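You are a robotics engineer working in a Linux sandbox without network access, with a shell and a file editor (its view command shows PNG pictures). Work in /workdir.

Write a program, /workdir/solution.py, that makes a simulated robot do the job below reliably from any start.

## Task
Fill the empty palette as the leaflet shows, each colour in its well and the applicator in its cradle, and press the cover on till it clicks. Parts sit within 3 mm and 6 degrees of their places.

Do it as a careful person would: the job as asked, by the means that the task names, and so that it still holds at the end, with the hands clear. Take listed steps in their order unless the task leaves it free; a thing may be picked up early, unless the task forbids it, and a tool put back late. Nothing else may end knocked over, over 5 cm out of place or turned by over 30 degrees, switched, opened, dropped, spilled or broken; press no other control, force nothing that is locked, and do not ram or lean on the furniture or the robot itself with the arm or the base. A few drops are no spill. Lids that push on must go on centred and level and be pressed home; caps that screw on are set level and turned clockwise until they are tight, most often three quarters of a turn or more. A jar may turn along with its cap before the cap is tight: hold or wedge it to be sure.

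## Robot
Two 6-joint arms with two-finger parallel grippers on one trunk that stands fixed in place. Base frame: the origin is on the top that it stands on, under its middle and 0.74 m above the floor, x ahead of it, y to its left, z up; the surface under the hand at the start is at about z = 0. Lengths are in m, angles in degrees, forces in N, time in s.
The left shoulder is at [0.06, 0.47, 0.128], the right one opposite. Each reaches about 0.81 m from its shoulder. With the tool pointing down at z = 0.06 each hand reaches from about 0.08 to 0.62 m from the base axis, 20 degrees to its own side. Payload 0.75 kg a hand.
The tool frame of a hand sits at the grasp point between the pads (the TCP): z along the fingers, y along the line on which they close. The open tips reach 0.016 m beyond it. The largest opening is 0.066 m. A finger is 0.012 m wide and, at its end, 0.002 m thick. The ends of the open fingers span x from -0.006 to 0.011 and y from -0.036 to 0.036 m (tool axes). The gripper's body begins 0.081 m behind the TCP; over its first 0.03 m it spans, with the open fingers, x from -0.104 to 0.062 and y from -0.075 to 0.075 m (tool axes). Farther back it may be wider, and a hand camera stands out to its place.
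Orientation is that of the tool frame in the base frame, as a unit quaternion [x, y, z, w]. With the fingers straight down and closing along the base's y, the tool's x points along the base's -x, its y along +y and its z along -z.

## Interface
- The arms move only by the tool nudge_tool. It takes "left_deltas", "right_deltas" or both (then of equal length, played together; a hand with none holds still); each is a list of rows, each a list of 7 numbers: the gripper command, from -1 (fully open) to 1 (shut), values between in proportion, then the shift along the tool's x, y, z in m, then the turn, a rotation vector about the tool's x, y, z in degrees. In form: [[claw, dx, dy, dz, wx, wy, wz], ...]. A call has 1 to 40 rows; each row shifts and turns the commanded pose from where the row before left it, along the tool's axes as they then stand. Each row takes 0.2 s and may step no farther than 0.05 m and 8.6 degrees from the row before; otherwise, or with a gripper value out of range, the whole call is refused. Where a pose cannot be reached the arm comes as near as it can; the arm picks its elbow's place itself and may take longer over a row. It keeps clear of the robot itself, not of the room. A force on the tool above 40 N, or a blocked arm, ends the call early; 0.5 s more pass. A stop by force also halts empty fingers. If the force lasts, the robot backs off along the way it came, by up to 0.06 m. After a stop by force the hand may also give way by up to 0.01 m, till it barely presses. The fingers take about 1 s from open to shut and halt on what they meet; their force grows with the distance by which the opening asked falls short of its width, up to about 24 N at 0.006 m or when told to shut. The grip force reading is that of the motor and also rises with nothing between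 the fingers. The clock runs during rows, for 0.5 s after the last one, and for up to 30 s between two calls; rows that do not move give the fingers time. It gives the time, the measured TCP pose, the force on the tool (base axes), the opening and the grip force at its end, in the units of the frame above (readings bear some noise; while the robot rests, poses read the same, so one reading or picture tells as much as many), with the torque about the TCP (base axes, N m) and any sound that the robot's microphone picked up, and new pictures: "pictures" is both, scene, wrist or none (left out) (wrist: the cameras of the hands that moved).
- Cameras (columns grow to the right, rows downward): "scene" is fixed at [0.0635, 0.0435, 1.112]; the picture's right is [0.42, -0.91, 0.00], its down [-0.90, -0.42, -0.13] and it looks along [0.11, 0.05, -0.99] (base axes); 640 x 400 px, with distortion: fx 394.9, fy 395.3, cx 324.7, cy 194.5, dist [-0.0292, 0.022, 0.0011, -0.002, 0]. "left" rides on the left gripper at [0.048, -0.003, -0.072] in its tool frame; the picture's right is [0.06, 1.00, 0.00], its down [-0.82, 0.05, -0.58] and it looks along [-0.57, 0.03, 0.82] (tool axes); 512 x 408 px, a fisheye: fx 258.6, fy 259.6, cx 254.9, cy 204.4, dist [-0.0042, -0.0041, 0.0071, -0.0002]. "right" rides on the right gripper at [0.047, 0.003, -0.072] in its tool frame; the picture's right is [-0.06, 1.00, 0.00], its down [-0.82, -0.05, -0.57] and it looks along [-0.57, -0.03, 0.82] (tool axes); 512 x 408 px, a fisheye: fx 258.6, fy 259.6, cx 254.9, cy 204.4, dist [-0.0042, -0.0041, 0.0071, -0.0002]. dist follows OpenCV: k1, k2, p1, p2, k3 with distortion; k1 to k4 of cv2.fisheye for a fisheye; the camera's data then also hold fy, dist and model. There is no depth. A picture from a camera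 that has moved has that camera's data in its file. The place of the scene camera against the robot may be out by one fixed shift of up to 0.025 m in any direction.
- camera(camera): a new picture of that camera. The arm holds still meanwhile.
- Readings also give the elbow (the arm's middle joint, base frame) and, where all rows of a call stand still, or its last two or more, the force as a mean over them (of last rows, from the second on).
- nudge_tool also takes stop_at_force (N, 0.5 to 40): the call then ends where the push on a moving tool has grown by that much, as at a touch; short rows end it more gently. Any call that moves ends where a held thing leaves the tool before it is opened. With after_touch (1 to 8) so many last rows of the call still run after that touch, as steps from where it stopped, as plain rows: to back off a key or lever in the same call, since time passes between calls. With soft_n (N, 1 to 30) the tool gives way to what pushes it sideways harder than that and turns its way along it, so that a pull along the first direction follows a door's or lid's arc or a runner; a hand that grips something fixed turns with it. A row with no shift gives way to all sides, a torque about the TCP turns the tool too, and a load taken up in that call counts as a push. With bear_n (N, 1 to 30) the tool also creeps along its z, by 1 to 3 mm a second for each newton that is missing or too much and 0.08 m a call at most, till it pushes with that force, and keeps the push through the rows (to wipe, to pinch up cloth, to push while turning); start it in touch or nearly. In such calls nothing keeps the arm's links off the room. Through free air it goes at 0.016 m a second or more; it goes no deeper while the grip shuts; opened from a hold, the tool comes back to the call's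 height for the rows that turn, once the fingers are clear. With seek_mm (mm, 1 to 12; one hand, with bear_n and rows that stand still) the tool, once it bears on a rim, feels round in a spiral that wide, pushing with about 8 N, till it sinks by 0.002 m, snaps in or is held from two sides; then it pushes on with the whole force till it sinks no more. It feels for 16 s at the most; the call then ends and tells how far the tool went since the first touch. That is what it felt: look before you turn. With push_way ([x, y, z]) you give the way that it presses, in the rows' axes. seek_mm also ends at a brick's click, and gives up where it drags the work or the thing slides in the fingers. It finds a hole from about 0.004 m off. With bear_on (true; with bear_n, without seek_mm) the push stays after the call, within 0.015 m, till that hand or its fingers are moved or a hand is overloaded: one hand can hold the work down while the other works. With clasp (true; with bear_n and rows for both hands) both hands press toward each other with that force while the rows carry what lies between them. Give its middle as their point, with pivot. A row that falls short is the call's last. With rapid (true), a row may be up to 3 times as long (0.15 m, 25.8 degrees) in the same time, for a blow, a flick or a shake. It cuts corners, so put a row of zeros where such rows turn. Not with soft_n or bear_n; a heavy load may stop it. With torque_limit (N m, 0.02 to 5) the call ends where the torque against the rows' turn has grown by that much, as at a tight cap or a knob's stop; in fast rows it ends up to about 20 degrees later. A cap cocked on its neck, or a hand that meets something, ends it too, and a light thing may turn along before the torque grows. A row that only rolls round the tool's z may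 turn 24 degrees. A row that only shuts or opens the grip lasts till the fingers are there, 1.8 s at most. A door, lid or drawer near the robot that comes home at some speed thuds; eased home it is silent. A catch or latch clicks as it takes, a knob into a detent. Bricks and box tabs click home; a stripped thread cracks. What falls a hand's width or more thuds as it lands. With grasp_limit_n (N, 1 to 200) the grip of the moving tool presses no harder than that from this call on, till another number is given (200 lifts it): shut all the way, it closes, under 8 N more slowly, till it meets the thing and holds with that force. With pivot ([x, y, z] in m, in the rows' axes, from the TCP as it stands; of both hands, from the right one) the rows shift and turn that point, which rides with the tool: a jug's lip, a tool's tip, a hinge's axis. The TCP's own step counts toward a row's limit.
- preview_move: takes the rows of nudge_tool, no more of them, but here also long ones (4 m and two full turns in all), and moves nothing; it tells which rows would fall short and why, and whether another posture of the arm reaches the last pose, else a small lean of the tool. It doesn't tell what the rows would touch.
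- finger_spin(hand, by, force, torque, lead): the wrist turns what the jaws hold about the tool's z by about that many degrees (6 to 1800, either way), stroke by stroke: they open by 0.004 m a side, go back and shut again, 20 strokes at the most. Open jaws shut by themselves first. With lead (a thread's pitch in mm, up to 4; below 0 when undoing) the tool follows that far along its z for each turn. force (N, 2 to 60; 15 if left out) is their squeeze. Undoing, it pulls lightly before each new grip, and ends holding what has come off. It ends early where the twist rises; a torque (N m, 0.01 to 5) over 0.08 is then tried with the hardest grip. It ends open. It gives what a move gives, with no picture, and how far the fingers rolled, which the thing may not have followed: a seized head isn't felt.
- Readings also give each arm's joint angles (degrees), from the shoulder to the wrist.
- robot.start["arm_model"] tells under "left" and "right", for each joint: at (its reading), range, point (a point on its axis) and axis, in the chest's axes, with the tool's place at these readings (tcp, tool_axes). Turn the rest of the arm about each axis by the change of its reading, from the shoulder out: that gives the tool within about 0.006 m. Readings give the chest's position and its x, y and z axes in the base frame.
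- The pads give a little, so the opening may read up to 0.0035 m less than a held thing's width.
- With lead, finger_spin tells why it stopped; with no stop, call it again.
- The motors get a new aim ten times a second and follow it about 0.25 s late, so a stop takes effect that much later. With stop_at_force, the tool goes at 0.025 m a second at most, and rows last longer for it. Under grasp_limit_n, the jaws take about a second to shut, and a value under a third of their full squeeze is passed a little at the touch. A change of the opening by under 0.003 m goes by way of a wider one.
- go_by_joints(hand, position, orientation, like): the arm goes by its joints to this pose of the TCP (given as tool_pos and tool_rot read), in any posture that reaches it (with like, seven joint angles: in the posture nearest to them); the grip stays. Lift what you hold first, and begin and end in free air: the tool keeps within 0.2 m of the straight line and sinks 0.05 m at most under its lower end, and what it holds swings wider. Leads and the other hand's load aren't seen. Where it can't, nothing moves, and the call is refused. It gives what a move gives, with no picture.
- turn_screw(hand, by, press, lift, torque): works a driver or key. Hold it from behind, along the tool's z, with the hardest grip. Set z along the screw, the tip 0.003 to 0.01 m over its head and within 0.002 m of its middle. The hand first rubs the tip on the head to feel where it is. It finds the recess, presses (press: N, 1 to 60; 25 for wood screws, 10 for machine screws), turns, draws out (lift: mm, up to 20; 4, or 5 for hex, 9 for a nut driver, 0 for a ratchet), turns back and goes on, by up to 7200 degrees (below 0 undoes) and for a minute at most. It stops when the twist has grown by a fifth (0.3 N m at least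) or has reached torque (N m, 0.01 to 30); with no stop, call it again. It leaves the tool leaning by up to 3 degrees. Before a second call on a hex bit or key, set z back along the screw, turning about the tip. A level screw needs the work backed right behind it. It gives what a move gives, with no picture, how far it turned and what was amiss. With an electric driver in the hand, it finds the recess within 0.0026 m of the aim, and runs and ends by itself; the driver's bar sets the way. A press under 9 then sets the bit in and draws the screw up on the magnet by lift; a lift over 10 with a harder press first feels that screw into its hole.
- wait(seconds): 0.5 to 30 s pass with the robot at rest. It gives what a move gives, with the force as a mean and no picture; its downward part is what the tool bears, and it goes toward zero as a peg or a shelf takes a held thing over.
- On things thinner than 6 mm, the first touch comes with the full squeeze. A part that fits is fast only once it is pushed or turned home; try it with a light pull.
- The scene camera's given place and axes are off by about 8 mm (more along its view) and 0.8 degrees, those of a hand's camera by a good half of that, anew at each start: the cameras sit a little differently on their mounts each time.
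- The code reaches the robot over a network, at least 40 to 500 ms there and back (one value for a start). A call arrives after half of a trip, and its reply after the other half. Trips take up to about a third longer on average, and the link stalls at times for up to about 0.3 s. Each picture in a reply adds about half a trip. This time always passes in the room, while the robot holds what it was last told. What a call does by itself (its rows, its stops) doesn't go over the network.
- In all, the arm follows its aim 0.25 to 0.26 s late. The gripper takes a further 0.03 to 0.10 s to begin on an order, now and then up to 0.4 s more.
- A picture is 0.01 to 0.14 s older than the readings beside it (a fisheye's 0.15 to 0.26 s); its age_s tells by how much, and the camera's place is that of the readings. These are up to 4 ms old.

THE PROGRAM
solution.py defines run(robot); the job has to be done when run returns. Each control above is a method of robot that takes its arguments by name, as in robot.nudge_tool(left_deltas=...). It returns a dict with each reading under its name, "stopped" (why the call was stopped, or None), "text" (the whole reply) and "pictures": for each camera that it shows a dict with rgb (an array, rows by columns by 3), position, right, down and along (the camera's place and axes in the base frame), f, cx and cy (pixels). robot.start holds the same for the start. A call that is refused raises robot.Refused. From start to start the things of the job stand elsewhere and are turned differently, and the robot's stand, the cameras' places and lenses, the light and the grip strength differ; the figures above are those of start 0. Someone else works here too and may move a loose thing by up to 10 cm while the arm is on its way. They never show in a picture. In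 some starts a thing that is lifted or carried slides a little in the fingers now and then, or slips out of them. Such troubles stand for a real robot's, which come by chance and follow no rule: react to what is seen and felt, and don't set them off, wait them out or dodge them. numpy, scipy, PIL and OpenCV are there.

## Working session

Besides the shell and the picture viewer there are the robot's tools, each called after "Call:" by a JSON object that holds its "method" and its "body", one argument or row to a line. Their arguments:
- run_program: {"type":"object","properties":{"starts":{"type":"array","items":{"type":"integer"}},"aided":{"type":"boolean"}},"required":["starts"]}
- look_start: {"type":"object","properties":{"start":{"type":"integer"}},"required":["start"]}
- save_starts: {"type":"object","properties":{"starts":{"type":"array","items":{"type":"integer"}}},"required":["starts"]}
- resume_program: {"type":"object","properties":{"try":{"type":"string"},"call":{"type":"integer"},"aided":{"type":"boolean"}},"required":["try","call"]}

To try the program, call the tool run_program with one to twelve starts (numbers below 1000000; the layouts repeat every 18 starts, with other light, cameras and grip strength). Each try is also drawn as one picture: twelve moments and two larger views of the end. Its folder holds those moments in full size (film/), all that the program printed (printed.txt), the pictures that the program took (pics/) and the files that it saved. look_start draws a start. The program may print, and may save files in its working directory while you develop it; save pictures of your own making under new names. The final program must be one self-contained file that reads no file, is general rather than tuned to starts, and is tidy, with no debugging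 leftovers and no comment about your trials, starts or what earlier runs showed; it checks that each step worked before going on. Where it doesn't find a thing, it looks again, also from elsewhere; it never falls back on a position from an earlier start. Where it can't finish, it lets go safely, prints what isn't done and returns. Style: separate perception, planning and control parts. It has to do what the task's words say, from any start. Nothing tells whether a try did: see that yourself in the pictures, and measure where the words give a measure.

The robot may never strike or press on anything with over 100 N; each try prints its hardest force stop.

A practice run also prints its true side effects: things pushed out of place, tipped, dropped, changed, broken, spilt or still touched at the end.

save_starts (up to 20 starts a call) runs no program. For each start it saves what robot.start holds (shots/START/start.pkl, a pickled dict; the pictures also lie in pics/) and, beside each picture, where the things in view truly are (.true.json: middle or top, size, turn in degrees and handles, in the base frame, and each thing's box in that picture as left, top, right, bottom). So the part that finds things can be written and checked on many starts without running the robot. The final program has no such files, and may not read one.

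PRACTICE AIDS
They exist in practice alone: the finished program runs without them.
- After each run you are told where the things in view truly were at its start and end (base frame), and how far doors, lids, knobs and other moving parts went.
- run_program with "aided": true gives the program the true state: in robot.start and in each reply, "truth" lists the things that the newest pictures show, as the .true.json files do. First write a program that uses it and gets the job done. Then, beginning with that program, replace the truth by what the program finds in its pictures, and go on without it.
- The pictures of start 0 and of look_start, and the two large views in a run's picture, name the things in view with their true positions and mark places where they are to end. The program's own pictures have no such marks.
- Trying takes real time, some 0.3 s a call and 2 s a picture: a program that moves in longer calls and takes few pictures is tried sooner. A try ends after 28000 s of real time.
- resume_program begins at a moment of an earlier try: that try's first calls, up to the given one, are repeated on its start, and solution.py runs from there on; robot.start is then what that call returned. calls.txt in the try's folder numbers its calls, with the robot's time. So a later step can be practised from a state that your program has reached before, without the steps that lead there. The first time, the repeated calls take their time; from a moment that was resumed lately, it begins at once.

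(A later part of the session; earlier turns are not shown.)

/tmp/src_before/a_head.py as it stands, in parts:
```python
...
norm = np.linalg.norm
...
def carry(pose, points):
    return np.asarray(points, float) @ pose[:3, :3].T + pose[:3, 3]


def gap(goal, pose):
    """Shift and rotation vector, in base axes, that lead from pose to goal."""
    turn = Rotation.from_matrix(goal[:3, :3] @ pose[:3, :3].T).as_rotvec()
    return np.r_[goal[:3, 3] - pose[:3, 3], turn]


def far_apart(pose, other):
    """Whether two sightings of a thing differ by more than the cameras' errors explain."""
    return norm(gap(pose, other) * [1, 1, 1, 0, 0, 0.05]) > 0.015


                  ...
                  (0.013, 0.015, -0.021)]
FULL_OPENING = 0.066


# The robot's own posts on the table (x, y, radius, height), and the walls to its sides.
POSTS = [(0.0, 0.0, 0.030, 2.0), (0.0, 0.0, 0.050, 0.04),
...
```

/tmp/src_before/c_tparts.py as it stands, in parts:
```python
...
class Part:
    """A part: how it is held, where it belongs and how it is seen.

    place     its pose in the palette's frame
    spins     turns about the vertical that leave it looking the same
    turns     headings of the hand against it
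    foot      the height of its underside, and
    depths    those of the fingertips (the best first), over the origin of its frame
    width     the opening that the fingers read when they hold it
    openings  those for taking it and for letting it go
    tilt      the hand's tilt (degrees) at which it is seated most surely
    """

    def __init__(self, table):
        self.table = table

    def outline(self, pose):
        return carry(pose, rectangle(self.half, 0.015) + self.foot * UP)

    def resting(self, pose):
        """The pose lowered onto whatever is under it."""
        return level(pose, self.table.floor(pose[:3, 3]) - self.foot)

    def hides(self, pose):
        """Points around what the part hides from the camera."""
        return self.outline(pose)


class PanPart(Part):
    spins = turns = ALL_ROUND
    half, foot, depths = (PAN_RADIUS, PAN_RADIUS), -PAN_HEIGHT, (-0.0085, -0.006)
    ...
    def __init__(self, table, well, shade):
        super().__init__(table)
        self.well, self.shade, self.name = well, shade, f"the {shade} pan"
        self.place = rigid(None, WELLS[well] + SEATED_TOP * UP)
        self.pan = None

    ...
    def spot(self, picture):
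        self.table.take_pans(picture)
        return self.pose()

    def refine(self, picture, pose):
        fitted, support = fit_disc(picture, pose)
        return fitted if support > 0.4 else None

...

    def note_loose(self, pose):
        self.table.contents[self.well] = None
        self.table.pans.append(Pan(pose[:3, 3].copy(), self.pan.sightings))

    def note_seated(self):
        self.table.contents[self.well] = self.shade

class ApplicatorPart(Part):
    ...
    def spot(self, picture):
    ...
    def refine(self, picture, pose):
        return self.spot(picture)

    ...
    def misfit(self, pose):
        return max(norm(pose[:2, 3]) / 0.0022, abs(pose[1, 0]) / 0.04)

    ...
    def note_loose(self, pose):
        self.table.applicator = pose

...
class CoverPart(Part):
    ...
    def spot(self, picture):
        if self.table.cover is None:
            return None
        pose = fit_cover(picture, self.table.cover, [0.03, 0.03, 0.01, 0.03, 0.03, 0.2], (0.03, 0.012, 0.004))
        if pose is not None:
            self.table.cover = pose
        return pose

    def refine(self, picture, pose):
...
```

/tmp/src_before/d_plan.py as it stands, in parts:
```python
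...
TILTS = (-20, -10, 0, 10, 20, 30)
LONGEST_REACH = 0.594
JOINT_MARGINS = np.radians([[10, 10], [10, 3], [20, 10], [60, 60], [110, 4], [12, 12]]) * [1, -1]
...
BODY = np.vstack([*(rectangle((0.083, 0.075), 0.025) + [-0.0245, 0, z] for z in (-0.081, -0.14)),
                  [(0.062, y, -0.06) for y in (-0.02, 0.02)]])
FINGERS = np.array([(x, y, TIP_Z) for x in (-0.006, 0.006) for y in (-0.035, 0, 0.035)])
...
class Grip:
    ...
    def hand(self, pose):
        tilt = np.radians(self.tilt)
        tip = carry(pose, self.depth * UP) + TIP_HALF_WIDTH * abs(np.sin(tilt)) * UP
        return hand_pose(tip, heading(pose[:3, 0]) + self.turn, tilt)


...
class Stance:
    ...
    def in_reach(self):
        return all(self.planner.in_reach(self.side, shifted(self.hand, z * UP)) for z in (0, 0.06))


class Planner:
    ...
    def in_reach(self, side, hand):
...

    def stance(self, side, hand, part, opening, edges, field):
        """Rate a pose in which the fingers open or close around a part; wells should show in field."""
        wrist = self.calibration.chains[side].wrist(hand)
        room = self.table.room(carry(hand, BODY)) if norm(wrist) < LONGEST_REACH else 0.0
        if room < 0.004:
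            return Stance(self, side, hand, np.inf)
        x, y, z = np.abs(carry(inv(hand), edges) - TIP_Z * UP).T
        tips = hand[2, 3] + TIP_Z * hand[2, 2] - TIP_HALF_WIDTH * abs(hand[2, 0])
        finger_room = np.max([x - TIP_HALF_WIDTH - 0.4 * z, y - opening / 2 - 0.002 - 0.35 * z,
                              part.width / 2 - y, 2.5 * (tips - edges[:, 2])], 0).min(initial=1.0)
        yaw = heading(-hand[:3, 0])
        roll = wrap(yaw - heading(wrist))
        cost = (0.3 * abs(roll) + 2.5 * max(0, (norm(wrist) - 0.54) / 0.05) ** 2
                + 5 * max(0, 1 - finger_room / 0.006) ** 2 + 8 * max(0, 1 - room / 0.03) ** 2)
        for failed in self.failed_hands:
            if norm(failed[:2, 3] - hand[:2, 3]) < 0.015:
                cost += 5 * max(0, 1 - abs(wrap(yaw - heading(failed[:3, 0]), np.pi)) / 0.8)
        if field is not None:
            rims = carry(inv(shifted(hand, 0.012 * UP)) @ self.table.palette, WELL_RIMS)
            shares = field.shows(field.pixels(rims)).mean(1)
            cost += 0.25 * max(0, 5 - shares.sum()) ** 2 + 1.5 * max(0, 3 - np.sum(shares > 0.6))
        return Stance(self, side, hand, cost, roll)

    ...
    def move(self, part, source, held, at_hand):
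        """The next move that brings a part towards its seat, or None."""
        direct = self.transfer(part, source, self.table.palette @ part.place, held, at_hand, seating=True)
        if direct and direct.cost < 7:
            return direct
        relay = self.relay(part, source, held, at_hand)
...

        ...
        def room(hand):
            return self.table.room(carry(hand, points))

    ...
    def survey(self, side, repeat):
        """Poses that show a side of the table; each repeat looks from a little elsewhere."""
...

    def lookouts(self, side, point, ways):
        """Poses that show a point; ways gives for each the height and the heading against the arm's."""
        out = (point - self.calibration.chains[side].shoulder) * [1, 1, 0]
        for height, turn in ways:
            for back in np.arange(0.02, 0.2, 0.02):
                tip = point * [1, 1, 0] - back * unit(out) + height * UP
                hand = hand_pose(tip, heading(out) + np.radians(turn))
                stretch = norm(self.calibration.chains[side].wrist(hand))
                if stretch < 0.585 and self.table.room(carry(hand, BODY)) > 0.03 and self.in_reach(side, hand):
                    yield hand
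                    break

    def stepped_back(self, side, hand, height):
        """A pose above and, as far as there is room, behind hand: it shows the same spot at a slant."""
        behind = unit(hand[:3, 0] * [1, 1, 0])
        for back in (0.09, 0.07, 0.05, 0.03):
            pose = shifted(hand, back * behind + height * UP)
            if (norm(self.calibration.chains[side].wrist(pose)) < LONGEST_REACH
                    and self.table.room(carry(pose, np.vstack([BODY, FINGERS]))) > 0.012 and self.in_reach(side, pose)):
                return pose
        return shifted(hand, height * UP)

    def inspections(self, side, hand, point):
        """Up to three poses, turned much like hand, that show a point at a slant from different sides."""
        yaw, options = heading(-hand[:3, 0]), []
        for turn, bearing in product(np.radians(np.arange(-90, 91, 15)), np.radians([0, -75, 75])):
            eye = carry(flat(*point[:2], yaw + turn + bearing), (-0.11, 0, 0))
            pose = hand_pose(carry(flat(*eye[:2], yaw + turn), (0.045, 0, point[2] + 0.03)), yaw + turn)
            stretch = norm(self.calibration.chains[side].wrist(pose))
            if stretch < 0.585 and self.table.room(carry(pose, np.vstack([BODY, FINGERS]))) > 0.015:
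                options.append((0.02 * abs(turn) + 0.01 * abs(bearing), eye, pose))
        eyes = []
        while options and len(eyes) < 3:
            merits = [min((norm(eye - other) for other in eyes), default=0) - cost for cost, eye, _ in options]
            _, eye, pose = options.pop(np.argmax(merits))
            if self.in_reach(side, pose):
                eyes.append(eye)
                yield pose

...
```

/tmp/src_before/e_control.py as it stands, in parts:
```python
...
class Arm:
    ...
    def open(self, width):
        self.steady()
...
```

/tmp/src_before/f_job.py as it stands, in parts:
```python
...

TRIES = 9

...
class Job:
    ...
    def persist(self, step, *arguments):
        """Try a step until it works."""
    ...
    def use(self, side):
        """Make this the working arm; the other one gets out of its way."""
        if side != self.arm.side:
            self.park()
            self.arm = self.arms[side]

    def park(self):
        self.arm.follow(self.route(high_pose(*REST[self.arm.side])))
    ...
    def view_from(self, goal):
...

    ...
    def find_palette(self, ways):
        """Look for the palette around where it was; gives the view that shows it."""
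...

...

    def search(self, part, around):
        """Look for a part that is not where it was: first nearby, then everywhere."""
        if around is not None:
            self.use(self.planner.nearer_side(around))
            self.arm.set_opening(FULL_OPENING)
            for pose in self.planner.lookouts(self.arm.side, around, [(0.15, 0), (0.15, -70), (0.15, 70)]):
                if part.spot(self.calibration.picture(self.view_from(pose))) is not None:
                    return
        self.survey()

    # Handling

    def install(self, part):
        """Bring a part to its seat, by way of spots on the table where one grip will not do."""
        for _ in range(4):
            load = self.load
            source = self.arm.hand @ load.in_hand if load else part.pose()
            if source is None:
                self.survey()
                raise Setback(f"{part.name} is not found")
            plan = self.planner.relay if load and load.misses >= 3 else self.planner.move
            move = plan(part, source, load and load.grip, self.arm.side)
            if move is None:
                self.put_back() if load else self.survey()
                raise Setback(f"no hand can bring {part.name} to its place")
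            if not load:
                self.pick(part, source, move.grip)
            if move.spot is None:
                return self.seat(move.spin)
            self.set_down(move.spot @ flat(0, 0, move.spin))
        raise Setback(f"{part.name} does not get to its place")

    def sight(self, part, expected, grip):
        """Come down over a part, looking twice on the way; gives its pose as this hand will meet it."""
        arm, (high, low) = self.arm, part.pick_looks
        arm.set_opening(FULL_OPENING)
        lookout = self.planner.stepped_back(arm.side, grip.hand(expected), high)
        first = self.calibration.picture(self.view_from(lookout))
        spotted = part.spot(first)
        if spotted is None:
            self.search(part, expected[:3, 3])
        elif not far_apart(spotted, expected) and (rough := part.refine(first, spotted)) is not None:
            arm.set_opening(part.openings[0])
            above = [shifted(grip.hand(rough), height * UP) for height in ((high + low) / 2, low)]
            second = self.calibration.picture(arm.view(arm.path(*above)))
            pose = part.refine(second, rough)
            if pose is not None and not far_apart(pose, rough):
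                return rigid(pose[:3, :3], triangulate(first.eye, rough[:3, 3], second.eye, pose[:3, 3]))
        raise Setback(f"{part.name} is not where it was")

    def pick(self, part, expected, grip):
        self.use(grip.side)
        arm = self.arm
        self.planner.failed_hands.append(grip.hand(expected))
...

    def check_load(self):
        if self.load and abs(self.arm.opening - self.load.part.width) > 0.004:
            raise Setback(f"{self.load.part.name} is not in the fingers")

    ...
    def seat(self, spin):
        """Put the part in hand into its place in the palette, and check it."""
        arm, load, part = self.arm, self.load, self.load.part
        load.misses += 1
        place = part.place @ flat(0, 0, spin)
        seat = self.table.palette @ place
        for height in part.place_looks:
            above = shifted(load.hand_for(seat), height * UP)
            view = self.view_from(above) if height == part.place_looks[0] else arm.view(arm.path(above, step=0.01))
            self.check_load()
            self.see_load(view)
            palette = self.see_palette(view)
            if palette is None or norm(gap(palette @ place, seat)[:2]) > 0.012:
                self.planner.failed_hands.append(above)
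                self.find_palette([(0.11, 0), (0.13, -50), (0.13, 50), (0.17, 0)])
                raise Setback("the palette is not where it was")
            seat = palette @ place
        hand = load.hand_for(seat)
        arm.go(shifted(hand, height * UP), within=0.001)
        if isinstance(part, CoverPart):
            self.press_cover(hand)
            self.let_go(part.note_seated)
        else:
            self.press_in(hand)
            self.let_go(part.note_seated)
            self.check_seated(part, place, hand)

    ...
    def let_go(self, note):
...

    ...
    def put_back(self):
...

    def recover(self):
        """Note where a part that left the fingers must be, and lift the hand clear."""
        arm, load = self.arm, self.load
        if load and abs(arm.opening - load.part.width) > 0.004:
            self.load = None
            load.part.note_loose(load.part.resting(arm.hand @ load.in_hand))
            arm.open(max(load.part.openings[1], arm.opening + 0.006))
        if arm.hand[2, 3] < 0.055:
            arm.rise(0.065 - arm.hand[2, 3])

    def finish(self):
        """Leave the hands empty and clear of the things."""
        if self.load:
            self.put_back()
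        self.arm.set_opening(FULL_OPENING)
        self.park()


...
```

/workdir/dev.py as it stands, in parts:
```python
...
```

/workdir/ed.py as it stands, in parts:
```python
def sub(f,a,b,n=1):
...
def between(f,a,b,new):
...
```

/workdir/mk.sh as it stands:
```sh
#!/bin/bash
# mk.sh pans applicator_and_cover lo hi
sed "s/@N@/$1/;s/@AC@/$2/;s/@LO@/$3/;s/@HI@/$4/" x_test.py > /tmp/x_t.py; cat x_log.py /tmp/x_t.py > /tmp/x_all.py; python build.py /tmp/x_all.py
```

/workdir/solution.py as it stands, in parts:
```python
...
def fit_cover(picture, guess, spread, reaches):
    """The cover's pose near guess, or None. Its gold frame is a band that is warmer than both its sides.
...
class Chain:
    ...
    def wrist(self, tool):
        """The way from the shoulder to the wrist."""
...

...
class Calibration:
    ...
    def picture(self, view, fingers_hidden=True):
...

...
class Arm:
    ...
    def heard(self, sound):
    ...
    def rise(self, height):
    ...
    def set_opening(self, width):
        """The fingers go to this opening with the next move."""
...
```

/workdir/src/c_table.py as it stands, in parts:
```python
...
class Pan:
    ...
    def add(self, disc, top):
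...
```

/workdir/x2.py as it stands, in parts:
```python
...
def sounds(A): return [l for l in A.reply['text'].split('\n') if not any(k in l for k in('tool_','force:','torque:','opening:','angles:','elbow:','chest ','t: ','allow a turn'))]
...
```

```bash
cd /workdir && cat x_log.py x_test.py vl.py m12.py; for s in 101 102 103 104; do echo == $s; cat runs/021_start$s/printed.txt | cut -c1-160 | head -70; done
```

```text
import pickle,sys,time,traceback
np.set_printoptions(precision=1, suppress=True, linewidth=220)
LOG=[];MM=np.array([1e3,1e3,1e3,57.3,57.3,57.3]);JOB=[];TRUE={};NOW=[0]
def note(**k): LOG.append(k)
def caller(n=3):
    f=sys._getframe(2);names=[]
    while f and len(names)<n:
        if f.f_code.co_name not in('view_from','<lambda>','<listcomp>','follow','persist','_w','w','do','run','send'): names.append(f.f_code.co_name)
        f=f.f_back
    return '<'.join(names)
_send=Arm.send
def send(self,commands,hold=0,**o):
    try: _send(self,commands,hold,**o)
    finally:
        NOW[0]=self.reply['t']
        for t in self.reply.get('truth') or []: TRUE[t['name']]=t
        note(kind='send',tag=caller(),side=self.side,cmd=self.command.copy(),q=self.joints.copy(),sag=self.sag.copy(),play=self.play.copy(),opts=o,hand=self.hand,reply={k:v for k,v in self.reply.items() if k!='pictures'})
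        h=[l for l in self.reply['text'].splitlines() if l.startswith('heard')]
        if h: print('   ',NOW[0],h)
Arm.send=send
_view=Arm.view
def view(self,path):
    v=_view(self,path);c=self.calibration;j=JOB[0]
    note(kind='look',n=sum(e['kind']=='look' for e in LOG),tag=caller(2),t=self.reply['t'],side=self.side,shot={**v.shot,'rgb':cv2.imencode('.png',v.shot['rgb'])[1]},hand=self.hand,mount=c.mounts[self.side],cast=c.casts[self.side],q=self.joints.copy(),opening=self.opening,truth=self.reply.get('truth'),state=c.state.copy(),filled=j.table.filled,in_hand=j.load and j.load.in_hand.copy())
    return v
Arm.view=view
def nlook(): return sum(e['kind']=='look' for e in LOG)-1
def wrapm(cls,name,after):
    f=getattr(cls,name)
    def _w(self,*a,**k):
        r=f(self,*a,**k);after(self,r,*a,**k);return r
    setattr(cls,name,_w)
wrapm(Job,'__init__',lambda s,r,*a:JOB.append(s))
def _mv(s,m,part,src,held,side):
    print(f'\n[{NOW[0]:.0f}s #{nlook()}] {part.name} at',src[:3,3]*1e3,None if m is None else f'{m.grip.side} t{m.grip.tilt} d{m.grip.depth*1e3} turn{np.degrees(m.grip.turn):.0f} spin{np.degrees(m.spin):.0f} c{m.cost:.1f}'+('' if m.spot is None else f' spot{m.spot[:2,3]*1e3}'),'held' if held else '')
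wrapm(Planner,'move',_mv)
for C in (PanPart,ApplicatorPart,CoverPart):
    wrapm(C,'refine',lambda s,r,p,pose,*a:r is None and print('    refine FAILED'))
    wrapm(C,'refine_held',lambda s,r,p,pose:print('    held FAILED') if r is None else print('    held',untwist(inv(JOB[0].arm.hand)@r)[:3]*1e3,'d',f'{norm(gap(r,pose)[:3])*1e3:.1f}',end=' '))
    if C is not CoverPart: wrapm(C,'see_seated',lambda s,r,p:print(f'    seated #{nlook()}',None if r is None else f'{untwist(r)*MM} {s.misfit(r):.2f}',truth_rel(s)))
def truth_rel(part):
    n={'the applicator':'double-ended applicator','the cover':'clear palette cover'}.get(part.name) or part.shade+' eyeshadow pan'
    if n not in TRUE or 'empty palette' not in TRUE: return ''
    t,p=TRUE[n],TRUE['empty palette'];e=carry(inv(flat(*p['centre'][:2],np.radians(p['yaw']))),t['centre'])-part.place[:3,3]
    return f"TRUE {e[:2]*1e3} {t['foot_top_z']} tilt {t['tilt']}"
_tp=Job.see_palette
def tp(self,view,search=False):
    b=self.table.palette;r=_tp(self,view,search)
    if r is None:
        if not search: print(f'    #{nlook()} no palette')
    elif self.table.leaflet is not None:
        if norm(gap(r,b)[:3])>.0015: print('    pal',gap(r,b)*MM,'post',gap(self.table.palette,b)[[0,1,5]]*[1e3,1e3,57])
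        if self.load and not search and tname(self.load.part) in TRUE:
            t,p=TRUE[tname(self.load.part)],TRUE['empty palette'];c=np.array([*t['centre'][:2],t['foot_top_z'][0]-self.load.part.foot])
            print(' true',carry(inv(self.arm.hand)@r@inv(flat(*p['centre'][:2],np.radians(p['yaw']))),c)*1e3,'tilt',t['tilt'])
    return r
Job.see_palette=tp
def tname(part): return {'the applicator':'double-ended applicator','the cover':'clear palette cover'}.get(part.name) or part.shade+' eyeshadow pan'
_tri=triangulate
def triangulate(e1,p1,e2,p2):
    r=_tri(e1,p1,e2,p2);sl=lambda e,p:norm((p-e)[:2])/(e-p)[2];print(f'    tri dz {(r-p2)[2]*1e3:.1f} slopes {sl(e1,p1):.2f} {sl(e2,p2):.2f}');return r
_low=Arm.lower
def low(self,g):
    _low(self,g)
    if sys._getframe(1).f_code.co_name=='press_cover': print('    landed',gap(self.hand,g)*MM)
Arm.lower=low
GOAL=[None]
wrapm(Arm,'go',lambda s,r,g,*a,**k:GOAL.__setitem__(0,g))
_close=Arm.close
def close(self,sq):
    e=gap(GOAL[0],self.hand);h=self.hand;_close(self,sq);print('    grasp err',e[:3]*1e3,'crept',gap(self.hand,h)[:3]*1e3,'opening',self.opening)
Arm.close=close
for nm in('press_in','press_cover'):
    def mk(f):
        def w(self,hand,*a):
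            e=gap(self.arm.hand,hand)[:3]*1e3
            try: return f(self,hand,*a)
            finally: print('    hover',e,'pressed',gap(self.arm.hand,hand)*MM,self.arm.reply[self.arm.side+'_wrist_force'])
        return w
    setattr(Job,nm,mk(getattr(Job,nm)))
wrapm(Job,'survey',lambda s,r:print('survey',NOW[0],'pal',untwist(s.table.palette)[[0,1,5]]*[1e3,1e3,57.3],'pans',len(s.table.pans),[n for n in SHADES if s.table.pan_of(n) is None and n not in s.table.contents],'trays',len(s.table.trays),[x is not None for x in (s.table.leaflet,s.table.cover,s.table.applicator)]))
SETB=[]
def _si(self,m): Exception.__init__(self,m);SETB.append(f'{NOW[0]:.0f}s #{nlook()} {m[:110]}')
Setback.__init__=_si
_run=run
def run(robot):
    note(kind='start',start=robot.start);t0=time.process_time()
    try: _run(robot)
    except Exception: traceback.print_exc(file=sys.stdout)
    finally:
        print(' '*3000+'\n'+'SETBACKS',*SETB,sep='\n  ');print('END t',NOW[0],'cpu',time.process_time()-t0,'looks',nlook(),'sends',sum(e['kind']=='send' for e in LOG));pickle.dump(LOG,open('log.pkl','wb'))

# practice harness: false beliefs and emulated slips
PANS_N=int("@N@");RNG=[None];DROP=[None];DONE=set()
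def _do(self):
    self.persist(self.survey)
    shades=list(SHADES)[:12]
    parts=[PanPart(self.table,w,s) for w,s in enumerate(shades)][:PANS_N]+([ApplicatorPart(self.table),CoverPart(self.table)] if "@AC@"=="1" else [])
    for part in parts:
        if not isinstance(part,PanPart):
            k='cover' if isinstance(part,CoverPart) else 'applicator';p=getattr(self.table,k)
            if p is not None:
                a=RNG[0].uniform(0,6.3);d=RNG[0].uniform(.04,.1);setattr(self.table,k,shifted(p@flat(0,0,RNG[0].normal()*.3),[d*np.cos(a),d*np.sin(a),0]));print('FALSE BELIEF',k,d)
        try: self.persist(self.install,part)
        except Setback:
            print('FAILED',part.name,truth_rel(part),TRUE.get(tname(part)));SETB.append('FAILED '+part.name)
            if self.load: self.put_back()
Job.do=_do
def _armed(s,r,part,*a):
    if part.name not in DONE: DONE.add(part.name);DROP[0]=[int(RNG[0].uniform(@LO@,@HI@)),part]
wrapm(Job,'pick',_armed)
_pi,_pc=Job.let_go,None
def _lg(self,note): DROP[0]=None;_pi(self,note)
Job.let_go=_lg
class Rb:
    def __init__(s,r): s.r=r;s.start=r.start;s.Refused=r.Refused
    def nudge_tool(s,**k):
        part=None
        if DROP[0]:
            key=[n for n in k if n.endswith('deltas')][0];rows=k[key];n,p=DROP[0]
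            if n<len(rows):
                part=p;DROP[0]=None;rows=[list(r) for r in rows]+[[1,0,0,0,0,0,0] for _ in range(max(0,n+9-len(rows)))]
                for r in rows[n:n+3]: r[0]=1-2*(p.width+.008)/FULL_OPENING
                k[key]=rows[:40]
            else: DROP[0][0]-=len(rows)
        r=s.r.nudge_tool(**k)
        if part:
            t=[t for t in r.get('truth') or [] if t['name']==tname(part)];print('DROPPED',part.name,'row',n,'of',len(rows),[(x['centre'],x['tilt']) for x in t])
            if 'pictures' not in k: raise_later.append(1)
        return r
raise_later=[]
_go=Arm.go
def go(self,*a,**k):
    _go(self,*a,**k)
    if raise_later: raise_later.clear();JOB[0].check_load()
Arm.go=go
_run2=run
def run(robot):
    RNG[0]=np.random.default_rng(int(abs(np.sum(robot.start['left_tool_pos'])+np.sum(robot.start['right_wrist_force']))*1e5));_run2(Rb(robot))
from dev import *
def load(run):
    L=pickle.load(open(glob.glob(f'/workdir/runs/{run}*/log.pkl')[0],'rb'))
    for e in L:
        if e['kind']=='look' and e['shot']['rgb'].ndim<3: e['shot']['rgb']=cv2.imdecode(e['shot']['rgb'],1)
    return L
def looks(run): return [e for e in load(run) if e['kind']=='look']
def picof(e,mask=True):
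    p=Picture(e['shot'],e['hand']@e['mount'],e.get('cast',DECK_TINT))
    if mask: p.hide_fingers(e['hand'],e['opening'])
    return p
if __name__=='__main__':
    L=looks(sys.argv[1]);ims=[]
    idx=eval(sys.argv[2]) if len(sys.argv)>2 else range(len(L))
    for i in idx:
        if i>=len(L):break
        e=L[i];im=show(picof(e),mask=False);cv2.putText(im,f"{i} {e['tag']}",(5,20),0,.6,(0,255,255),2);ims.append(im)
    mont(ims,int(sys.argv[3]) if len(sys.argv)>3 else 4,float(sys.argv[4]) if len(sys.argv)>4 else 0.8,'v/a.png')
from vl import *
L=load(sys.argv[1]);t0,t1=map(float,sys.argv[2:4]);name=sys.argv[4]
for e in L:
    if e['kind']=='send' and t0<=e['reply']['t']<=t1:
        r=e['reply'];t=[t for t in r.get('truth') or [] if t['name'].startswith(name)]
        print(r['t'],e['tag'][:22],(e['hand'][:3,3]*1e3).round(),r[e['side']+'_opening'],[(x['centre'],x['tilt']) for x in t],(r['stopped'] or '')[:200])
== 101
survey 62.5 pal [336.4 -71.  -90.4] pans 14 [] trays 2 [True, True, True]
FALSE BELIEF applicator 0.04748769413626491

[62s #15] the applicator at [ 109.2 -173.7    4.5] right t-10 d-4.0 turn0 spin180 c0.8 
Setback: the applicator is not where it was

[84s #16] the applicator at [ 156.3 -185.     4.5] right t-10 d-4.0 turn0 spin180 c0.6 
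    tri dz 0.0 slopes 0.81 0.23
    grasp err [-0.6  0.5 -0.7] crept [0.3 0.7 0.3] opening 0.0079
DROPPED the applicator row 7 of 17 [([0.228, -0.108, 0.005], 0)]
Setback: the applicator is not in the fingers

[103s #19] the applicator at [268.7 -71.1  15.5] right t-10 d-4.0 turn0 spin180 c3.5 
Setback: the applicator is not where it was

[112s #22] the applicator at [ 219.3 -111.     4.5] right t-10 d-4.0 turn0 spin180 c5.3 
    tri dz 0.4 slopes 0.79 0.24
    grasp err [-0.3 -0.6 -1.3] crept [-0.3 -0.6 -0.4] opening 0.0081
    held [ 0.8 -0.  14. ] d 0.4  true [ 0.9 -0.8 14.7] tilt 0
    held [ 0.8 -0.  14. ] d 0.0  true [ 0.7 -1.2 14.7] tilt 0
    hover [-0.7  0.1  9.7] pressed [-0.5 -0.2  0.4  0.1 -0.   0.1] [0.0, 1.7, 7.4]
    seated #27 [-0.1  0.8  0.   0.   0.  -0.2] 0.37 TRUE [-0.   0.5] [0.012, 0.021] tilt 0
    seated #28 [ 0.3  0.7  0.   0.   0.  -0.1] 0.33 TRUE [-0.   0.5] [0.012, 0.021] tilt 0
FALSE BELIEF cover 0.08312000810915329

[143s #28] the cover at [ 363.8 -286.7    4. ] right t0 d24.0 turn315 spin180 c0.1 
survey 220.3 pal [337.2 -70.5 -90.4] pans 15 [] trays 2 [True, True, True]
Setback: the cover is not where it was

[220s #48] the cover at [ 357.4 -369.6    4. ] right t0 d24.0 turn315 spin180 c0.4 
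    tri dz 1.0 slopes 0.63 0.27
    grasp err [-0.3  0.7  0.1] crept [-0.9  0.6  0. ] opening 0.0211
    held [-1.1  0.  40.5] d 0.7  true [-1.9 -0.3 43.4] tilt 1
DROPPED the cover row 4 of 13 [([0.346, -0.069, 0.026], 0)]
    held [-3.8 -1.1 45.2] d 5.6  true [-1.2 -0.  54.7] tilt 0
    260.1 ['heard: snap']
Setback: the right arm was stopped: stopped in row 2 (right hand): the held thing left the tool; the commanded pose is now the measured one

[262s #52] the cover at [341.4 -69.9  11. ] right t0 d24.0 turn330 spin180 c0.0 
    tri dz -1.3 slopes 0.61 0.27
    grasp err [-0.4  1.   2.6] crept [-0.7  1.3 -0.1] opening 0.021
    held FAILED
    pal [-1.5 -1.3 16.7 -0.3 -0.1  0.4] post [-1.2 -1.3  0.4]
 true [ 1.4  0.2 13.9] tilt 1
    held FAILED
    pal [-3.4 -3.6 15.9 -0.8  0.  -0.1] post [-3.2 -3.7 -0. ]
 true [ 1.1 -0.6  2.9] tilt 2
    landed [ 0.8  1.9  4.4  0.6 -0.5 -0.1]
    hover [ 0.1 -0.9 16.3] pressed [  0.    2.  -15.4   0.7  -0.5   0.1] [-0.4, 0.0, -3.4]
Setback: the cover does not click

[293s #56] the cover at [334.4 -71.2  29.4] right t0 d24.0 turn330 spin180 c0.0 held
    held FAILED
    #57 no palette
Setback: the palette is not found

[308s #61] the cover at [321.5 -92.3 151. ] right t0 d24.0 turn330 spin180 c5.0 held
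    held [ 0.3 -0.1 35.3] d 2.1     #62 no palette
Setback: the palette is not found
    held FAILED
Setback: no hand can bring the cover to its place

[335s #67] the cover at [337.8 -70.5  11. ] right t0 d24.0 turn270 spin180 c0.6 
Setback: the cover is not where it was

[339s #68] the cover at [336.3 -71.5 -15.7] right t0 d24.0 turn285 spin180 c7.5 
    tri dz -0.9 slopes 0.60 0.28
    grasp err [-0.5  0.8 -0.3] crept [ 0.  -0.5 -0.1] opening 0.0209
    held FAILED
    #71 no palette
== 102
survey 71.4 pal [384.8 -50.2 178.1] pans 15 [] trays 2 [True, True, True]
FALSE BELIEF applicator 0.08332025452844505

[71s #15] the applicator at [ 136.7 -170.4    4.5] right t-10 d-4.0 turn0 spin0 c2.5 
Setback: the applicator is not where it was

[90s #16] the applicator at [ 194.3 -117.7    4.5] right t-10 d-4.0 turn0 spin0 c2.5 
    tri dz -2.4 slopes 0.82 0.29
    grasp err [ 0.6 -0.4 -0.8] crept [0.2 0.  0.9] opening 0.0082
DROPPED the applicator row 19 of 28 [([0.351, -0.01, 0.017], 135)]
Setback: the applicator is not in the fingers

[115s #19] the applicator at [383.8  14.8  15.5] left t-10 d-4.0 turn0 spin0 c4.6 
Setback: the applicator is not where it was

[135s #20] the applicator at [351.6 -10.5  15.5] left t-10 d-4.0 turn0 spin0 c6.4 
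    tri dz 0.1 slopes 0.52 0.21
    grasp err [-0.2 -0.3 -1. ] crept [ 0.6 -2.   1.2] opening 0.008
    held [-0.8 -0.  15. ] d 0.4  true [-1.2  0.5 16.3] tilt 134
    held [-0.8 -0.  15. ] d 0.0  true [-1.7  1.3 16.2] tilt 135
    hover [-0.7  0.1  9.8] pressed [-0.4  1.1 -0.9  0.1 -0.1 -0. ] [-2.6, 2.7, 3.4]
    seated #25 None TRUE [0.2 0.5] [0.01, 0.023] tilt 135
    seated #26 None TRUE [0.2 0.5] [0.01, 0.023] tilt 135
    seated #27 [ 0.4 -0.2  0.   0.   0.  -0.8] 0.37 TRUE [0.2 0.5] [0.01, 0.023] tilt 135
FALSE BELIEF cover 0.09695786706792892

[177s #27] the cover at [ 360.  -445.6    4. ] right t0 d24.0 turn255 spin0 c1.2 
    pal [-1.4  1.4  0.7  0.1 -0.3  0.2] post [-0.5  0.3  0.1]
survey 258.0 pal [384.2 -49.8 178.1] pans 15 [] trays 2 [True, True, True]
Setback: the cover is not where it was

[258s #45] the cover at [ 362.8 -348.7    4. ] right t0 d24.0 turn240 spin0 c0.5 
    tri dz -1.9 slopes 0.62 0.30
    grasp err [-0.1  0.8  0.7] crept [-0.5  0.6  0. ] opening 0.021
DROPPED the cover row 20 of 31 [([0.298, -0.164, 0.031], 1)]
Setback: the cover is not in the fingers

[303s #48] the cover at [383.6 -51.3  11. ] right t0 d24.0 turn240 spin0 c0.1 
Setback: the cover is not where it was

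[313s #51] the cover at [424.8 -59.7 -16.7] right t0 d24.0 turn285 spin0 c1.0 
    pal [-1.3 -1.7  2.2 -0.1  0.3  0.1] post [-0.2 -0.4  0. ]
survey 399.2 pal [384.4 -49.6 178.1] pans 15 [] trays 2 [True, True, True]
Setback: the cover is not where it was

[399s #71] the cover at [ 301.1 -168.2    0. ] right t0 d24.0 turn195 spin0 c0.5 
    tri dz -1.7 slopes 0.66 0.29
    grasp err [-0.5  0.6  0.5] crept [-0.2 -0.3 -0.1] opening 0.0208
    held [ 0.2  0.3 37.8] d 1.7  true [ 0.3 -0.2 39.4] tilt 1
    held [ 1.2  0.3 37.9] d 1.0  true [-0.3 -0.3 40.6] tilt 1
    landed [-0.8  0.7  2.5  0.5  0.  -0.1]
    441.2 ['heard: snap']
    hover [-1.  -0.6 15.7] pressed [-1.3  0.2  0.5  0.4  0.1 -0.2] [0.1, -0.2, 11.2]
                                                                                                                                                                
SETBACKS
  90s #16 the applicator is not where it was
  110s #19 the applicator is not in the fingers
  135s #20 the applicator is not where it was
  258s #45 the cover is not where it was
  300s #48 the cover is not in the fingers
  313s #51 the cover is not where it was
  399s #71 the cover is not where it was
END t 450.8 cpu 68.53882783200001 looks 75 sends 126
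== 103
survey 69.8 pal [347.9 -65.3 -89.9] pans 14 [] trays 2 [True, True, True]
FALSE BELIEF applicator 0.04793477696168668

[70s #15] the applicator at [ 246.  -111.3    4.5] right t-10 d-4.0 turn0 spin180 c2.0 
Setback: the applicator is not where it was

[89s #16] the applicator at [ 198.5 -106.6    4.5] right t-10 d-4.0 turn0 spin180 c0.5 
    tri dz -0.1 slopes 0.82 0.27
    grasp err [ 0.1 -0.9 -0.3] crept [-0.2 -0.6  0.1] opening 0.008
DROPPED the applicator row 8 of 17 [([0.232, -0.065, 0.005], 90)]
Setback: the applicator is not in the fingers

[111s #19] the applicator at [281.9 -65.4  15.5] right t-10 d-4.0 turn0 spin180 c3.4 
Setback: the applicator is not where it was

[114s #20] the applicator at [234.8 -61.2   4.5] right t-10 d-4.0 turn0 spin180 c5.2 
    tri dz -1.6 slopes 0.80 0.27
    grasp err [ 0.2 -0.2 -1.4] crept [ 0.3 -0.3  0.5] opening 0.0083
    held [ 0.2 -0.  14.9] d 0.2  true [ 0.6 -1.1 14.4] tilt 90
    held [ 0.2 -0.  14.9] d 0.0  true [ 0.3 -1.1 13.6] tilt 90
    hover [-0.3 -1.1  7.8] pressed [ 0.3  0.1 -1.2 -0.2 -0.  -0.2] [0.1, 0.6, 3.0]
    seated #25 [-0.4  0.4  0.   0.   0.  -0.3] 0.23 TRUE [-0.   0.5] [0.012, 0.021] tilt 90
FALSE BELIEF cover 0.08181140067219564

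[149s #25] the cover at [ 268.3 -395.7    4. ] right t0 d24.0 turn285 spin180 c0.4 
Setback: the cover is not where it was

[154s #26] the cover at [ 264.4 -377.    26.6] right t0 d24.0 turn315 spin180 c0.3 
    refine FAILED
Setback: the cover is not where it was

[160s #28] the cover at [ 266.2 -379.4   29.8] right t0 d24.0 turn270 spin180 c0.6 
Setback: the cover is not where it was

[172s #31] the cover at [ 272.5 -367.2   29.3] right t0 d24.0 turn0 spin180 c0.7 
survey 258.8 pal [348.  -65.2 -90. ] pans 14 [] trays 2 [True, True, True]
Setback: the cover is not where it was

[259s #51] the cover at [ 344.8 -366.8    4. ] right t0 d24.0 turn300 spin180 c0.3 
    tri dz 0.6 slopes 0.64 0.27
    grasp err [-0.1 -1.2 -0.8] crept [-0.4  0.2  0. ] opening 0.0211
    held [-0.7  0.6 40.9] d 1.3  true [-0.9  0.2 43.9] tilt 1
DROPPED the cover row 0 of 9 [([0.345, -0.068, 0.026], 0)]
Setback: the cover is not in the fingers

[300s #55] the cover at [348.7 -68.2  11. ] right t0 d24.0 turn330 spin180 c0.1 
    tri dz -0.5 slopes 0.64 0.29
    grasp err [-0.1 -0.   0.5] crept [ 0.2 -0.2 -0.3] opening 0.0206
    held [ 0.6 -0.2 41.9] d 2.8  true [ 0.8 -0.4 43.7] tilt 0
    held [ 0.8 -0.3 42. ] d 0.3  true [ 1.3 -0.4 43.7] tilt 1
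    landed [-0.4 -0.1  1.7  0.4 -0.  -0.2]
    326.2 ['heard: snap']
    hover [-0.1 -0.4 16.1] pressed [ 0.1 -0.2  0.8  0.4  0.1 -0.3] [-2.5, -2.7, 9.1]
                                                                                                                                                                
SETBACKS
  89s #16 the applicator is not where it was
  107s #19 the applicator is not in the fingers
  114s #20 the applicator is not where it was
  154s #26 the cover is not where it was
  160s #28 the cover is not where it was
  172s #31 the cover is not where it was
  259s #51 the cover is not where it was
  297s #55 the cover is not in the fingers
END t 335.3 cpu 47.723612319 looks 59 sends 106
== 104
survey 65.5 pal [368.  -71.6  -3.8] pans 14 [] trays 2 [True, True, True]
FALSE BELIEF applicator 0.09504310906688113

[66s #15] the applicator at [222.1 -13.7   4.5] right t-10 d-4.0 turn180 spin180 c0.7 
Setback: the applicator is not where it was

[89s #18] the applicator at [159.2 -85.    4.5] right t-10 d-4.0 turn180 spin180 c0.7 
    tri dz -0.9 slopes 0.77 0.28
    grasp err [-0.9  0.5 -0.9] crept [-0.5  0.6  0.3] opening 0.0083
DROPPED the applicator row 11 of 26 [([0.237, -0.08, 0.005], 135)]
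Setback: the applicator is not in the fingers

[114s #21] the applicator at [ 362.6 -134.5   15.5] right t-10 d-4.0 turn180 spin180 c1.1 
Setback: the applicator is not where it was

[117s #22] the applicator at [235.3 -80.3   4.5] right t-10 d-4.0 turn180 spin180 c5.5 
    tri dz 0.4 slopes 0.79 0.28
    grasp err [-1.3 -0.5 -0.5] crept [-0.3 -0.6  0.1] opening 0.0082
    held [ 0.4  0.  13.6] d 0.2  true [-0.2  0.6 15.5] tilt 135
    held [ 0.4  0.  13.6] d 0.0  true [-0.5  0.2 14.8] tilt 135
    hover [ 0.3 -0.  10. ] pressed [ 1.9 -0.2 -0.2  0.4 -0.1  0.2] [1.5, 1.6, 9.1]
    seated #27 [-1.1  0.2  0.   0.   0.  -0.1] 0.50 TRUE [1.4 0.5] [0.01, 0.023] tilt 135
    seated #28 [-1.5  0.1  0.   0.   0.  -0.3] 0.70 TRUE [1.4 0.5] [0.01, 0.023] tilt 135
    seated #29 [-1.5  0.1  0.   0.   0.  -0.3] 0.70 TRUE [1.4 0.5] [0.01, 0.023] tilt 135
FALSE BELIEF cover 0.08854966077127106

[161s #29] the cover at [ 396.8 -442.8    4. ] right t0 d24.0 turn285 spin180 c0.5 
    pal [-0.8  1.2  1.   0.  -0.2  0.1] post [-0.4  0.3  0. ]
survey 233.3 pal [368.  -71.6  -3.8] pans 14 [] trays 2 [True, True, True]
Setback: the cover is not where it was

[233s #48] the cover at [ 343.1 -372.4    4. ] right t0 d24.0 turn255 spin180 c0.6 
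    tri dz 1.6 slopes 0.61 0.29
    grasp err [ 1.3 -0.7 -0.1] crept [0.1 0.  0.1] opening 0.0211
DROPPED the cover row 14 of 23 [([0.394, -0.16, 0.033], 2)]
Setback: the cover is not in the fingers

[276s #51] the cover at [368.2 -73.3  11. ] right t0 d24.0 turn240 spin180 c0.0 
Setback: the cover is not where it was

[279s #52] the cover at [370.3 -72.3  32.1] right t0 d24.0 turn180 spin180 c0.6 
Setback: the cover is not where it was

[286s #54] the cover at [372.2 -59.9  21.1] right t0 d24.0 turn285 spin180 c0.5 
Setback: the cover is not where it was

[289s #55] the cover at [359.5 -71.4  34.7] right t0 d24.0 turn300 spin180 c0.7 
Setback: the cover is not where it was

[292s #56] the cover at [368.2 -61.8  13.6] right t0 d24.0 turn225 spin180 c3.6 
Setback: the cover is not where it was

[302s #59] the cover at [383.9 -63.3 -15.8] right t20 d24.0 turn285 spin180 c3.0 
Setback: the cover is not where it was

[312s #61] the cover at [382.1 -61.7 -11.8] right t20 d24.0 turn315 spin180 c5.2 
Setback: the cover is not where it was
FAILED the cover TRUE [ 28.6 -87.6] [0.01, 0.057] tilt 2 {'name': 'clear palette cover', 'centre': [0.394, -0.16, 0.033], 'size': [0.2, 0.164, 0.04], 'yaw': -30
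                                                                                                                                                                
SETBACKS
  89s #18 the applicator is not where it was
  110s #21 the applicator is not in the fingers
  117s #22 the applicator is not where it was
  233s #48 the cover is not where it was
  274s #51 the cover is not in the fingers
  279s #52 the cover is not where it was
  286s #54 the cover is not where it was
  289s #55 the cover is not where it was
  292s #56 the cover is not where it was
  302s #59 the cover is not where it was
```

```bash
cd /workdir && grep -h -B2 "heard" runs/01[5-9]*/printed.txt runs/02*/printed.txt | cut -c1-90 | grep -v "^--" | awk 'NR%3==2{a=$1} NR%3==0{print a, $0}' | awk '{print $1,$3,$4}' | sort | uniq -c; awk 'length>118{print FILENAME": "FNR": "length}' src/*.py; python - <<'E'
import ast,re,glob
src='\n'.join(open(f).read() for f in sorted(glob.glob('src/[a-y]_*.py')))
t=ast.parse(src);names=set()
for n in ast.walk(t):
    if isinstance(n,(ast.FunctionDef,ast.ClassDef)): names.add(n.name)
    if isinstance(n,ast.Name) and isinstance(n.ctx,ast.Store): names.add(n.id)
    if isinstance(n,ast.Attribute) and isinstance(n.ctx,ast.Store): names.add(n.attr)
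    if isinstance(n,ast.alias): names.add(n.asname or n.name)
    if isinstance(n,ast.arg): names.add(n.arg)
print([n for n in names if len(re.findall(r'\b'+re.escape(n)+r'\b',src))<2])
E
```

```text
      9 held ['heard: snap']
     12 landed ['heard: snap']
src/d_plan.py: 243: 120
['run']
```

```bash
cd /workdir && cat > /tmp/e.py <<'E'
from ed import *
sub('src/a_head.py','''    """Whether two sightings of a thing differ by more than the cameras' errors explain."""
    return norm(gap(pose, other) * [1, 1, 1, 0, 0, 0.05]) > 0.015''','''    """Whether two sightings of a thing differ, seen from above, by more than the cameras' errors."""
    return norm(gap(pose, other) * [1, 1, 0, 0, 0, 0.05]) > 0.015''')
sub('src/a_head.py','''FULL_OPENING = 0.066


''','''FULL_OPENING = 0.066

''')
between('src/c_tparts.py','    place     its pose','    """\n\n    def __init__(self, table):','''    place        its pose in the palette's frame
    spins        turns about the vertical that leave it looking the same
    turns        headings of the hand against it
    half         half its length and width
    foot         the height of its underside, and
    depths       those of the fingertips (the best first), over the origin of its frame
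    width        the opening that the fingers read when they hold it
    openings     those for taking it and for letting it go
    squeeze      the most force (N) with which it is held
    tilt         the hand's tilt (degrees) at which it is seated most surely
    pick_looks   the heights over the grasp from which it is looked at, and
    place_looks  those over its seat

    spot finds it in a picture, refine and refine_held sharpen a pose of it lying or in the
    fingers, and misfit is above one for a pose, against its place, that does not count as seated.
''')
sub('src/c_tparts.py','''        """Points around what the part hides from the camera."""
        return self.outline(pose)
''','''        """Points around what the part hides from the camera."""
        return self.outline(pose)

    def note_dropped(self, pose):
        self.note_loose(self.resting(pose))
''')
sub('src/c_tparts.py','''        if self.table.cover is None:
            return None
        pose = fit_cover(picture, self.table.cover, [0.03, 0.03, 0.01, 0.03, 0.03, 0.2], (0.03, 0.012, 0.004))
        if pose is not None:
            self.table.cover = pose
        return pose
''','''        """One picture can only confirm the cover where it was, for palette and tray look much like it."""
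        pose = fit_cover(picture, self.table.cover, [0.03, 0.03, 0.01, 0.03, 0.03, 0.2], (0.03, 0.012, 0.004))
        return pose if pose is not None and -0.008 < pose[2, 3] < 0.028 else None
''')
sub('src/c_tparts.py','''    def note_loose(self, pose):
        self.table.cover = pose
''','''    def note_loose(self, pose):
        self.table.cover = pose

    def note_dropped(self, pose):
        self.table.cover = None
''')
sub('src/c_tparts.py','norm(pose[:2, 3]) / 0.0022','norm(pose[:2, 3]) / 0.0024')
sub('src/d_plan.py','''            if (norm(self.calibration.chains[side].wrist(pose)) < LONGEST_REACH
                    and self.table.room(carry(pose, np.vstack([BODY, FINGERS]))) > 0.012 and self.in_reach(side, pose)):
                return pose''','''            if self.has_room(side, pose, 0.012, LONGEST_REACH) and self.in_reach(side, pose):
                return pose''')
sub('src/d_plan.py','''                stretch = norm(self.calibration.chains[side].wrist(hand))
                if stretch < 0.585 and self.table.room(carry(hand, BODY)) > 0.03 and self.in_reach(side, hand):''','''                if self.has_room(side, hand, 0.03) and self.in_reach(side, hand):''')
sub('src/d_plan.py','''            stretch = norm(self.calibration.chains[side].wrist(pose))
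            if stretch < 0.585 and self.table.room(carry(pose, np.vstack([BODY, FINGERS]))) > 0.015:''','''            if self.has_room(side, pose, 0.015):''')
sub('src/d_plan.py','''    def stance(self, side, hand, part, opening, edges, field):''','''    def has_room(self, side, hand, room, reach=EASY_REACH):
        """Whether the hand keeps this far from the tall things with its arm not overstretched."""
        return (norm(self.calibration.chains[side].wrist(hand)) < reach
                and self.table.room(carry(hand, np.vstack([BODY, FINGERS]))) > room)

    def stance(self, side, hand, part, opening, edges, field):''')
sub('src/d_plan.py','LONGEST_REACH = 0.594','EASY_REACH, LONGEST_REACH = 0.585, 0.594')
F='src/f_job.py'
sub(F,'TRIES = 9','TRIES = 12\n# Heights and headings (degrees, against the arm\'s) from which to look for what is not where it was.\nPALETTE_LOOKOUTS = [(0.11, 0), (0.13, -50), (0.13, 50), (0.17, 0)]\nPART_LOOKOUTS = [(0.15, 0), (0.15, -70), (0.15, 70)]')
s=open(F).read().replace('self.find_palette([(0.11, 0), (0.13, -50), (0.13, 50), (0.17, 0)])','self.find_palette(PALETTE_LOOKOUTS)');open(F,'w').write(s)
sub(F,'''        for part in parts:
            self.persist(self.install, part)
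''','''        for part in parts:
            for arm in self.arms.values():
                arm.sounds.clear()
            self.persist(self.install, part)
''')
between(F,'    def search(self','    # Handling','''    def search(self, part, around):
        """Look for a part that is not where it was: first nearby, then everywhere."""
        self.arm.set_opening(FULL_OPENING)
        for pose in self.planner.lookouts(self.arm.side, around, PART_LOOKOUTS):
            if part.spot(self.calibration.picture(self.view_from(pose))) is not None:
                return
        self.survey()

''')
sub(F,'''        for _ in range(4):
            load = self.load
''','''        if self.has_clicked(part):
            return
        for _ in range(4):
            load = self.load
''')
sub(F,'''                self.put_back() if load else self.survey()
''','''                if load:
                    self.put_back()
                else:
                    self.survey()
''')
sub(F,'''            if move.spot is None:
                return self.seat(move.spin)
''','''            if move.spot is None:
                self.seat(move.spin)
                return
''')
sub(F,'''    def sight(self, part''','''    def has_clicked(self, part):
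        return isinstance(part, CoverPart) and any(arm.heard("snap") for arm in self.arms.values())

    def sight(self, part''')
sub(F,'''        if spotted is None:
            self.search(part, expected[:3, 3])
        elif not far_apart(spotted, expected) and (rough := part.refine(first, spotted)) is not None:
''','''        rough = None if spotted is None or far_apart(spotted, expected) else part.refine(first, spotted)
        if rough is not None:
''')
sub(F,'''second.eye, pose[:3, 3]))
        raise''','''second.eye, pose[:3, 3]))
        if isinstance(part, CoverPart):
            self.survey()
        elif spotted is None:
            self.search(part, expected[:3, 3])
        raise''')
sub(F,'''        arm = self.arm
        arm.sounds.clear()
''','''        arm = self.arm
''')
between(F,'    def recover(self','    def finish(','''    def recover(self):
        """Note a part that has left the fingers or has clicked on, and lift the hand clear."""
        arm, load = self.arm, self.load
        if load and self.has_clicked(load.part):
            self.let_go(load.part.note_seated)
        elif load and not self.holds_load():
            self.load = None
            load.part.note_dropped(arm.hand @ load.in_hand)
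            arm.open(max(load.part.openings[1], arm.opening + 0.006))
        if arm.hand[2, 3] < 0.055:
            arm.rise(0.065 - arm.hand[2, 3])

''')
sub(F,'''    def check_load(self):
        if self.load and abs(self.arm.opening - self.load.part.width) > 0.004:''','''    def holds_load(self):
        return abs(self.arm.opening - self.load.part.width) < 0.004

    def check_load(self):
        if self.load and not self.holds_load():''')
E
PYTHONPATH=. python /tmp/e.py && ./mk.sh 12 0 0 32 && python -c "import ast;ast.parse(open('/workdir/solution.py').read())" && grep -n "def sight" -A24 src/f_job.py
```

```text
162:    def sight(self, part, expected, grip):
163-        """Come down over a part, looking twice on the way; gives its pose as this hand will meet it."""
164-        arm, (high, low) = self.arm, part.pick_looks
165-        arm.set_opening(FULL_OPENING)
166-        lookout = self.planner.stepped_back(arm.side, grip.hand(expected), high)
167-        first = self.calibration.picture(self.view_from(lookout))
168-        spotted = part.spot(first)
169-        rough = None if spotted is None or far_apart(spotted, expected) else part.refine(first, spotted)
170-        if rough is not None:
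171-            arm.set_opening(part.openings[0])
172-            above = [shifted(grip.hand(rough), height * UP) for height in ((high + low) / 2, low)]
173-            second = self.calibration.picture(arm.view(arm.path(*above)))
174-            pose = part.refine(second, rough)
175-            if pose is not None and not far_apart(pose, rough):
176-                return rigid(pose[:3, :3], triangulate(first.eye, rough[:3, 3], second.eye, pose[:3, 3]))
177-        if isinstance(part, CoverPart):
178-            self.survey()
179-        elif spotted is None:
180-            self.search(part, expected[:3, 3])
181-        raise Setback(f"{part.name} is not where it was")
182-
183-    def pick(self, part, expected, grip):
184-        self.use(grip.side)
185-        arm = self.arm
186-        self.planner.failed_hands.append(grip.hand(expected))
```

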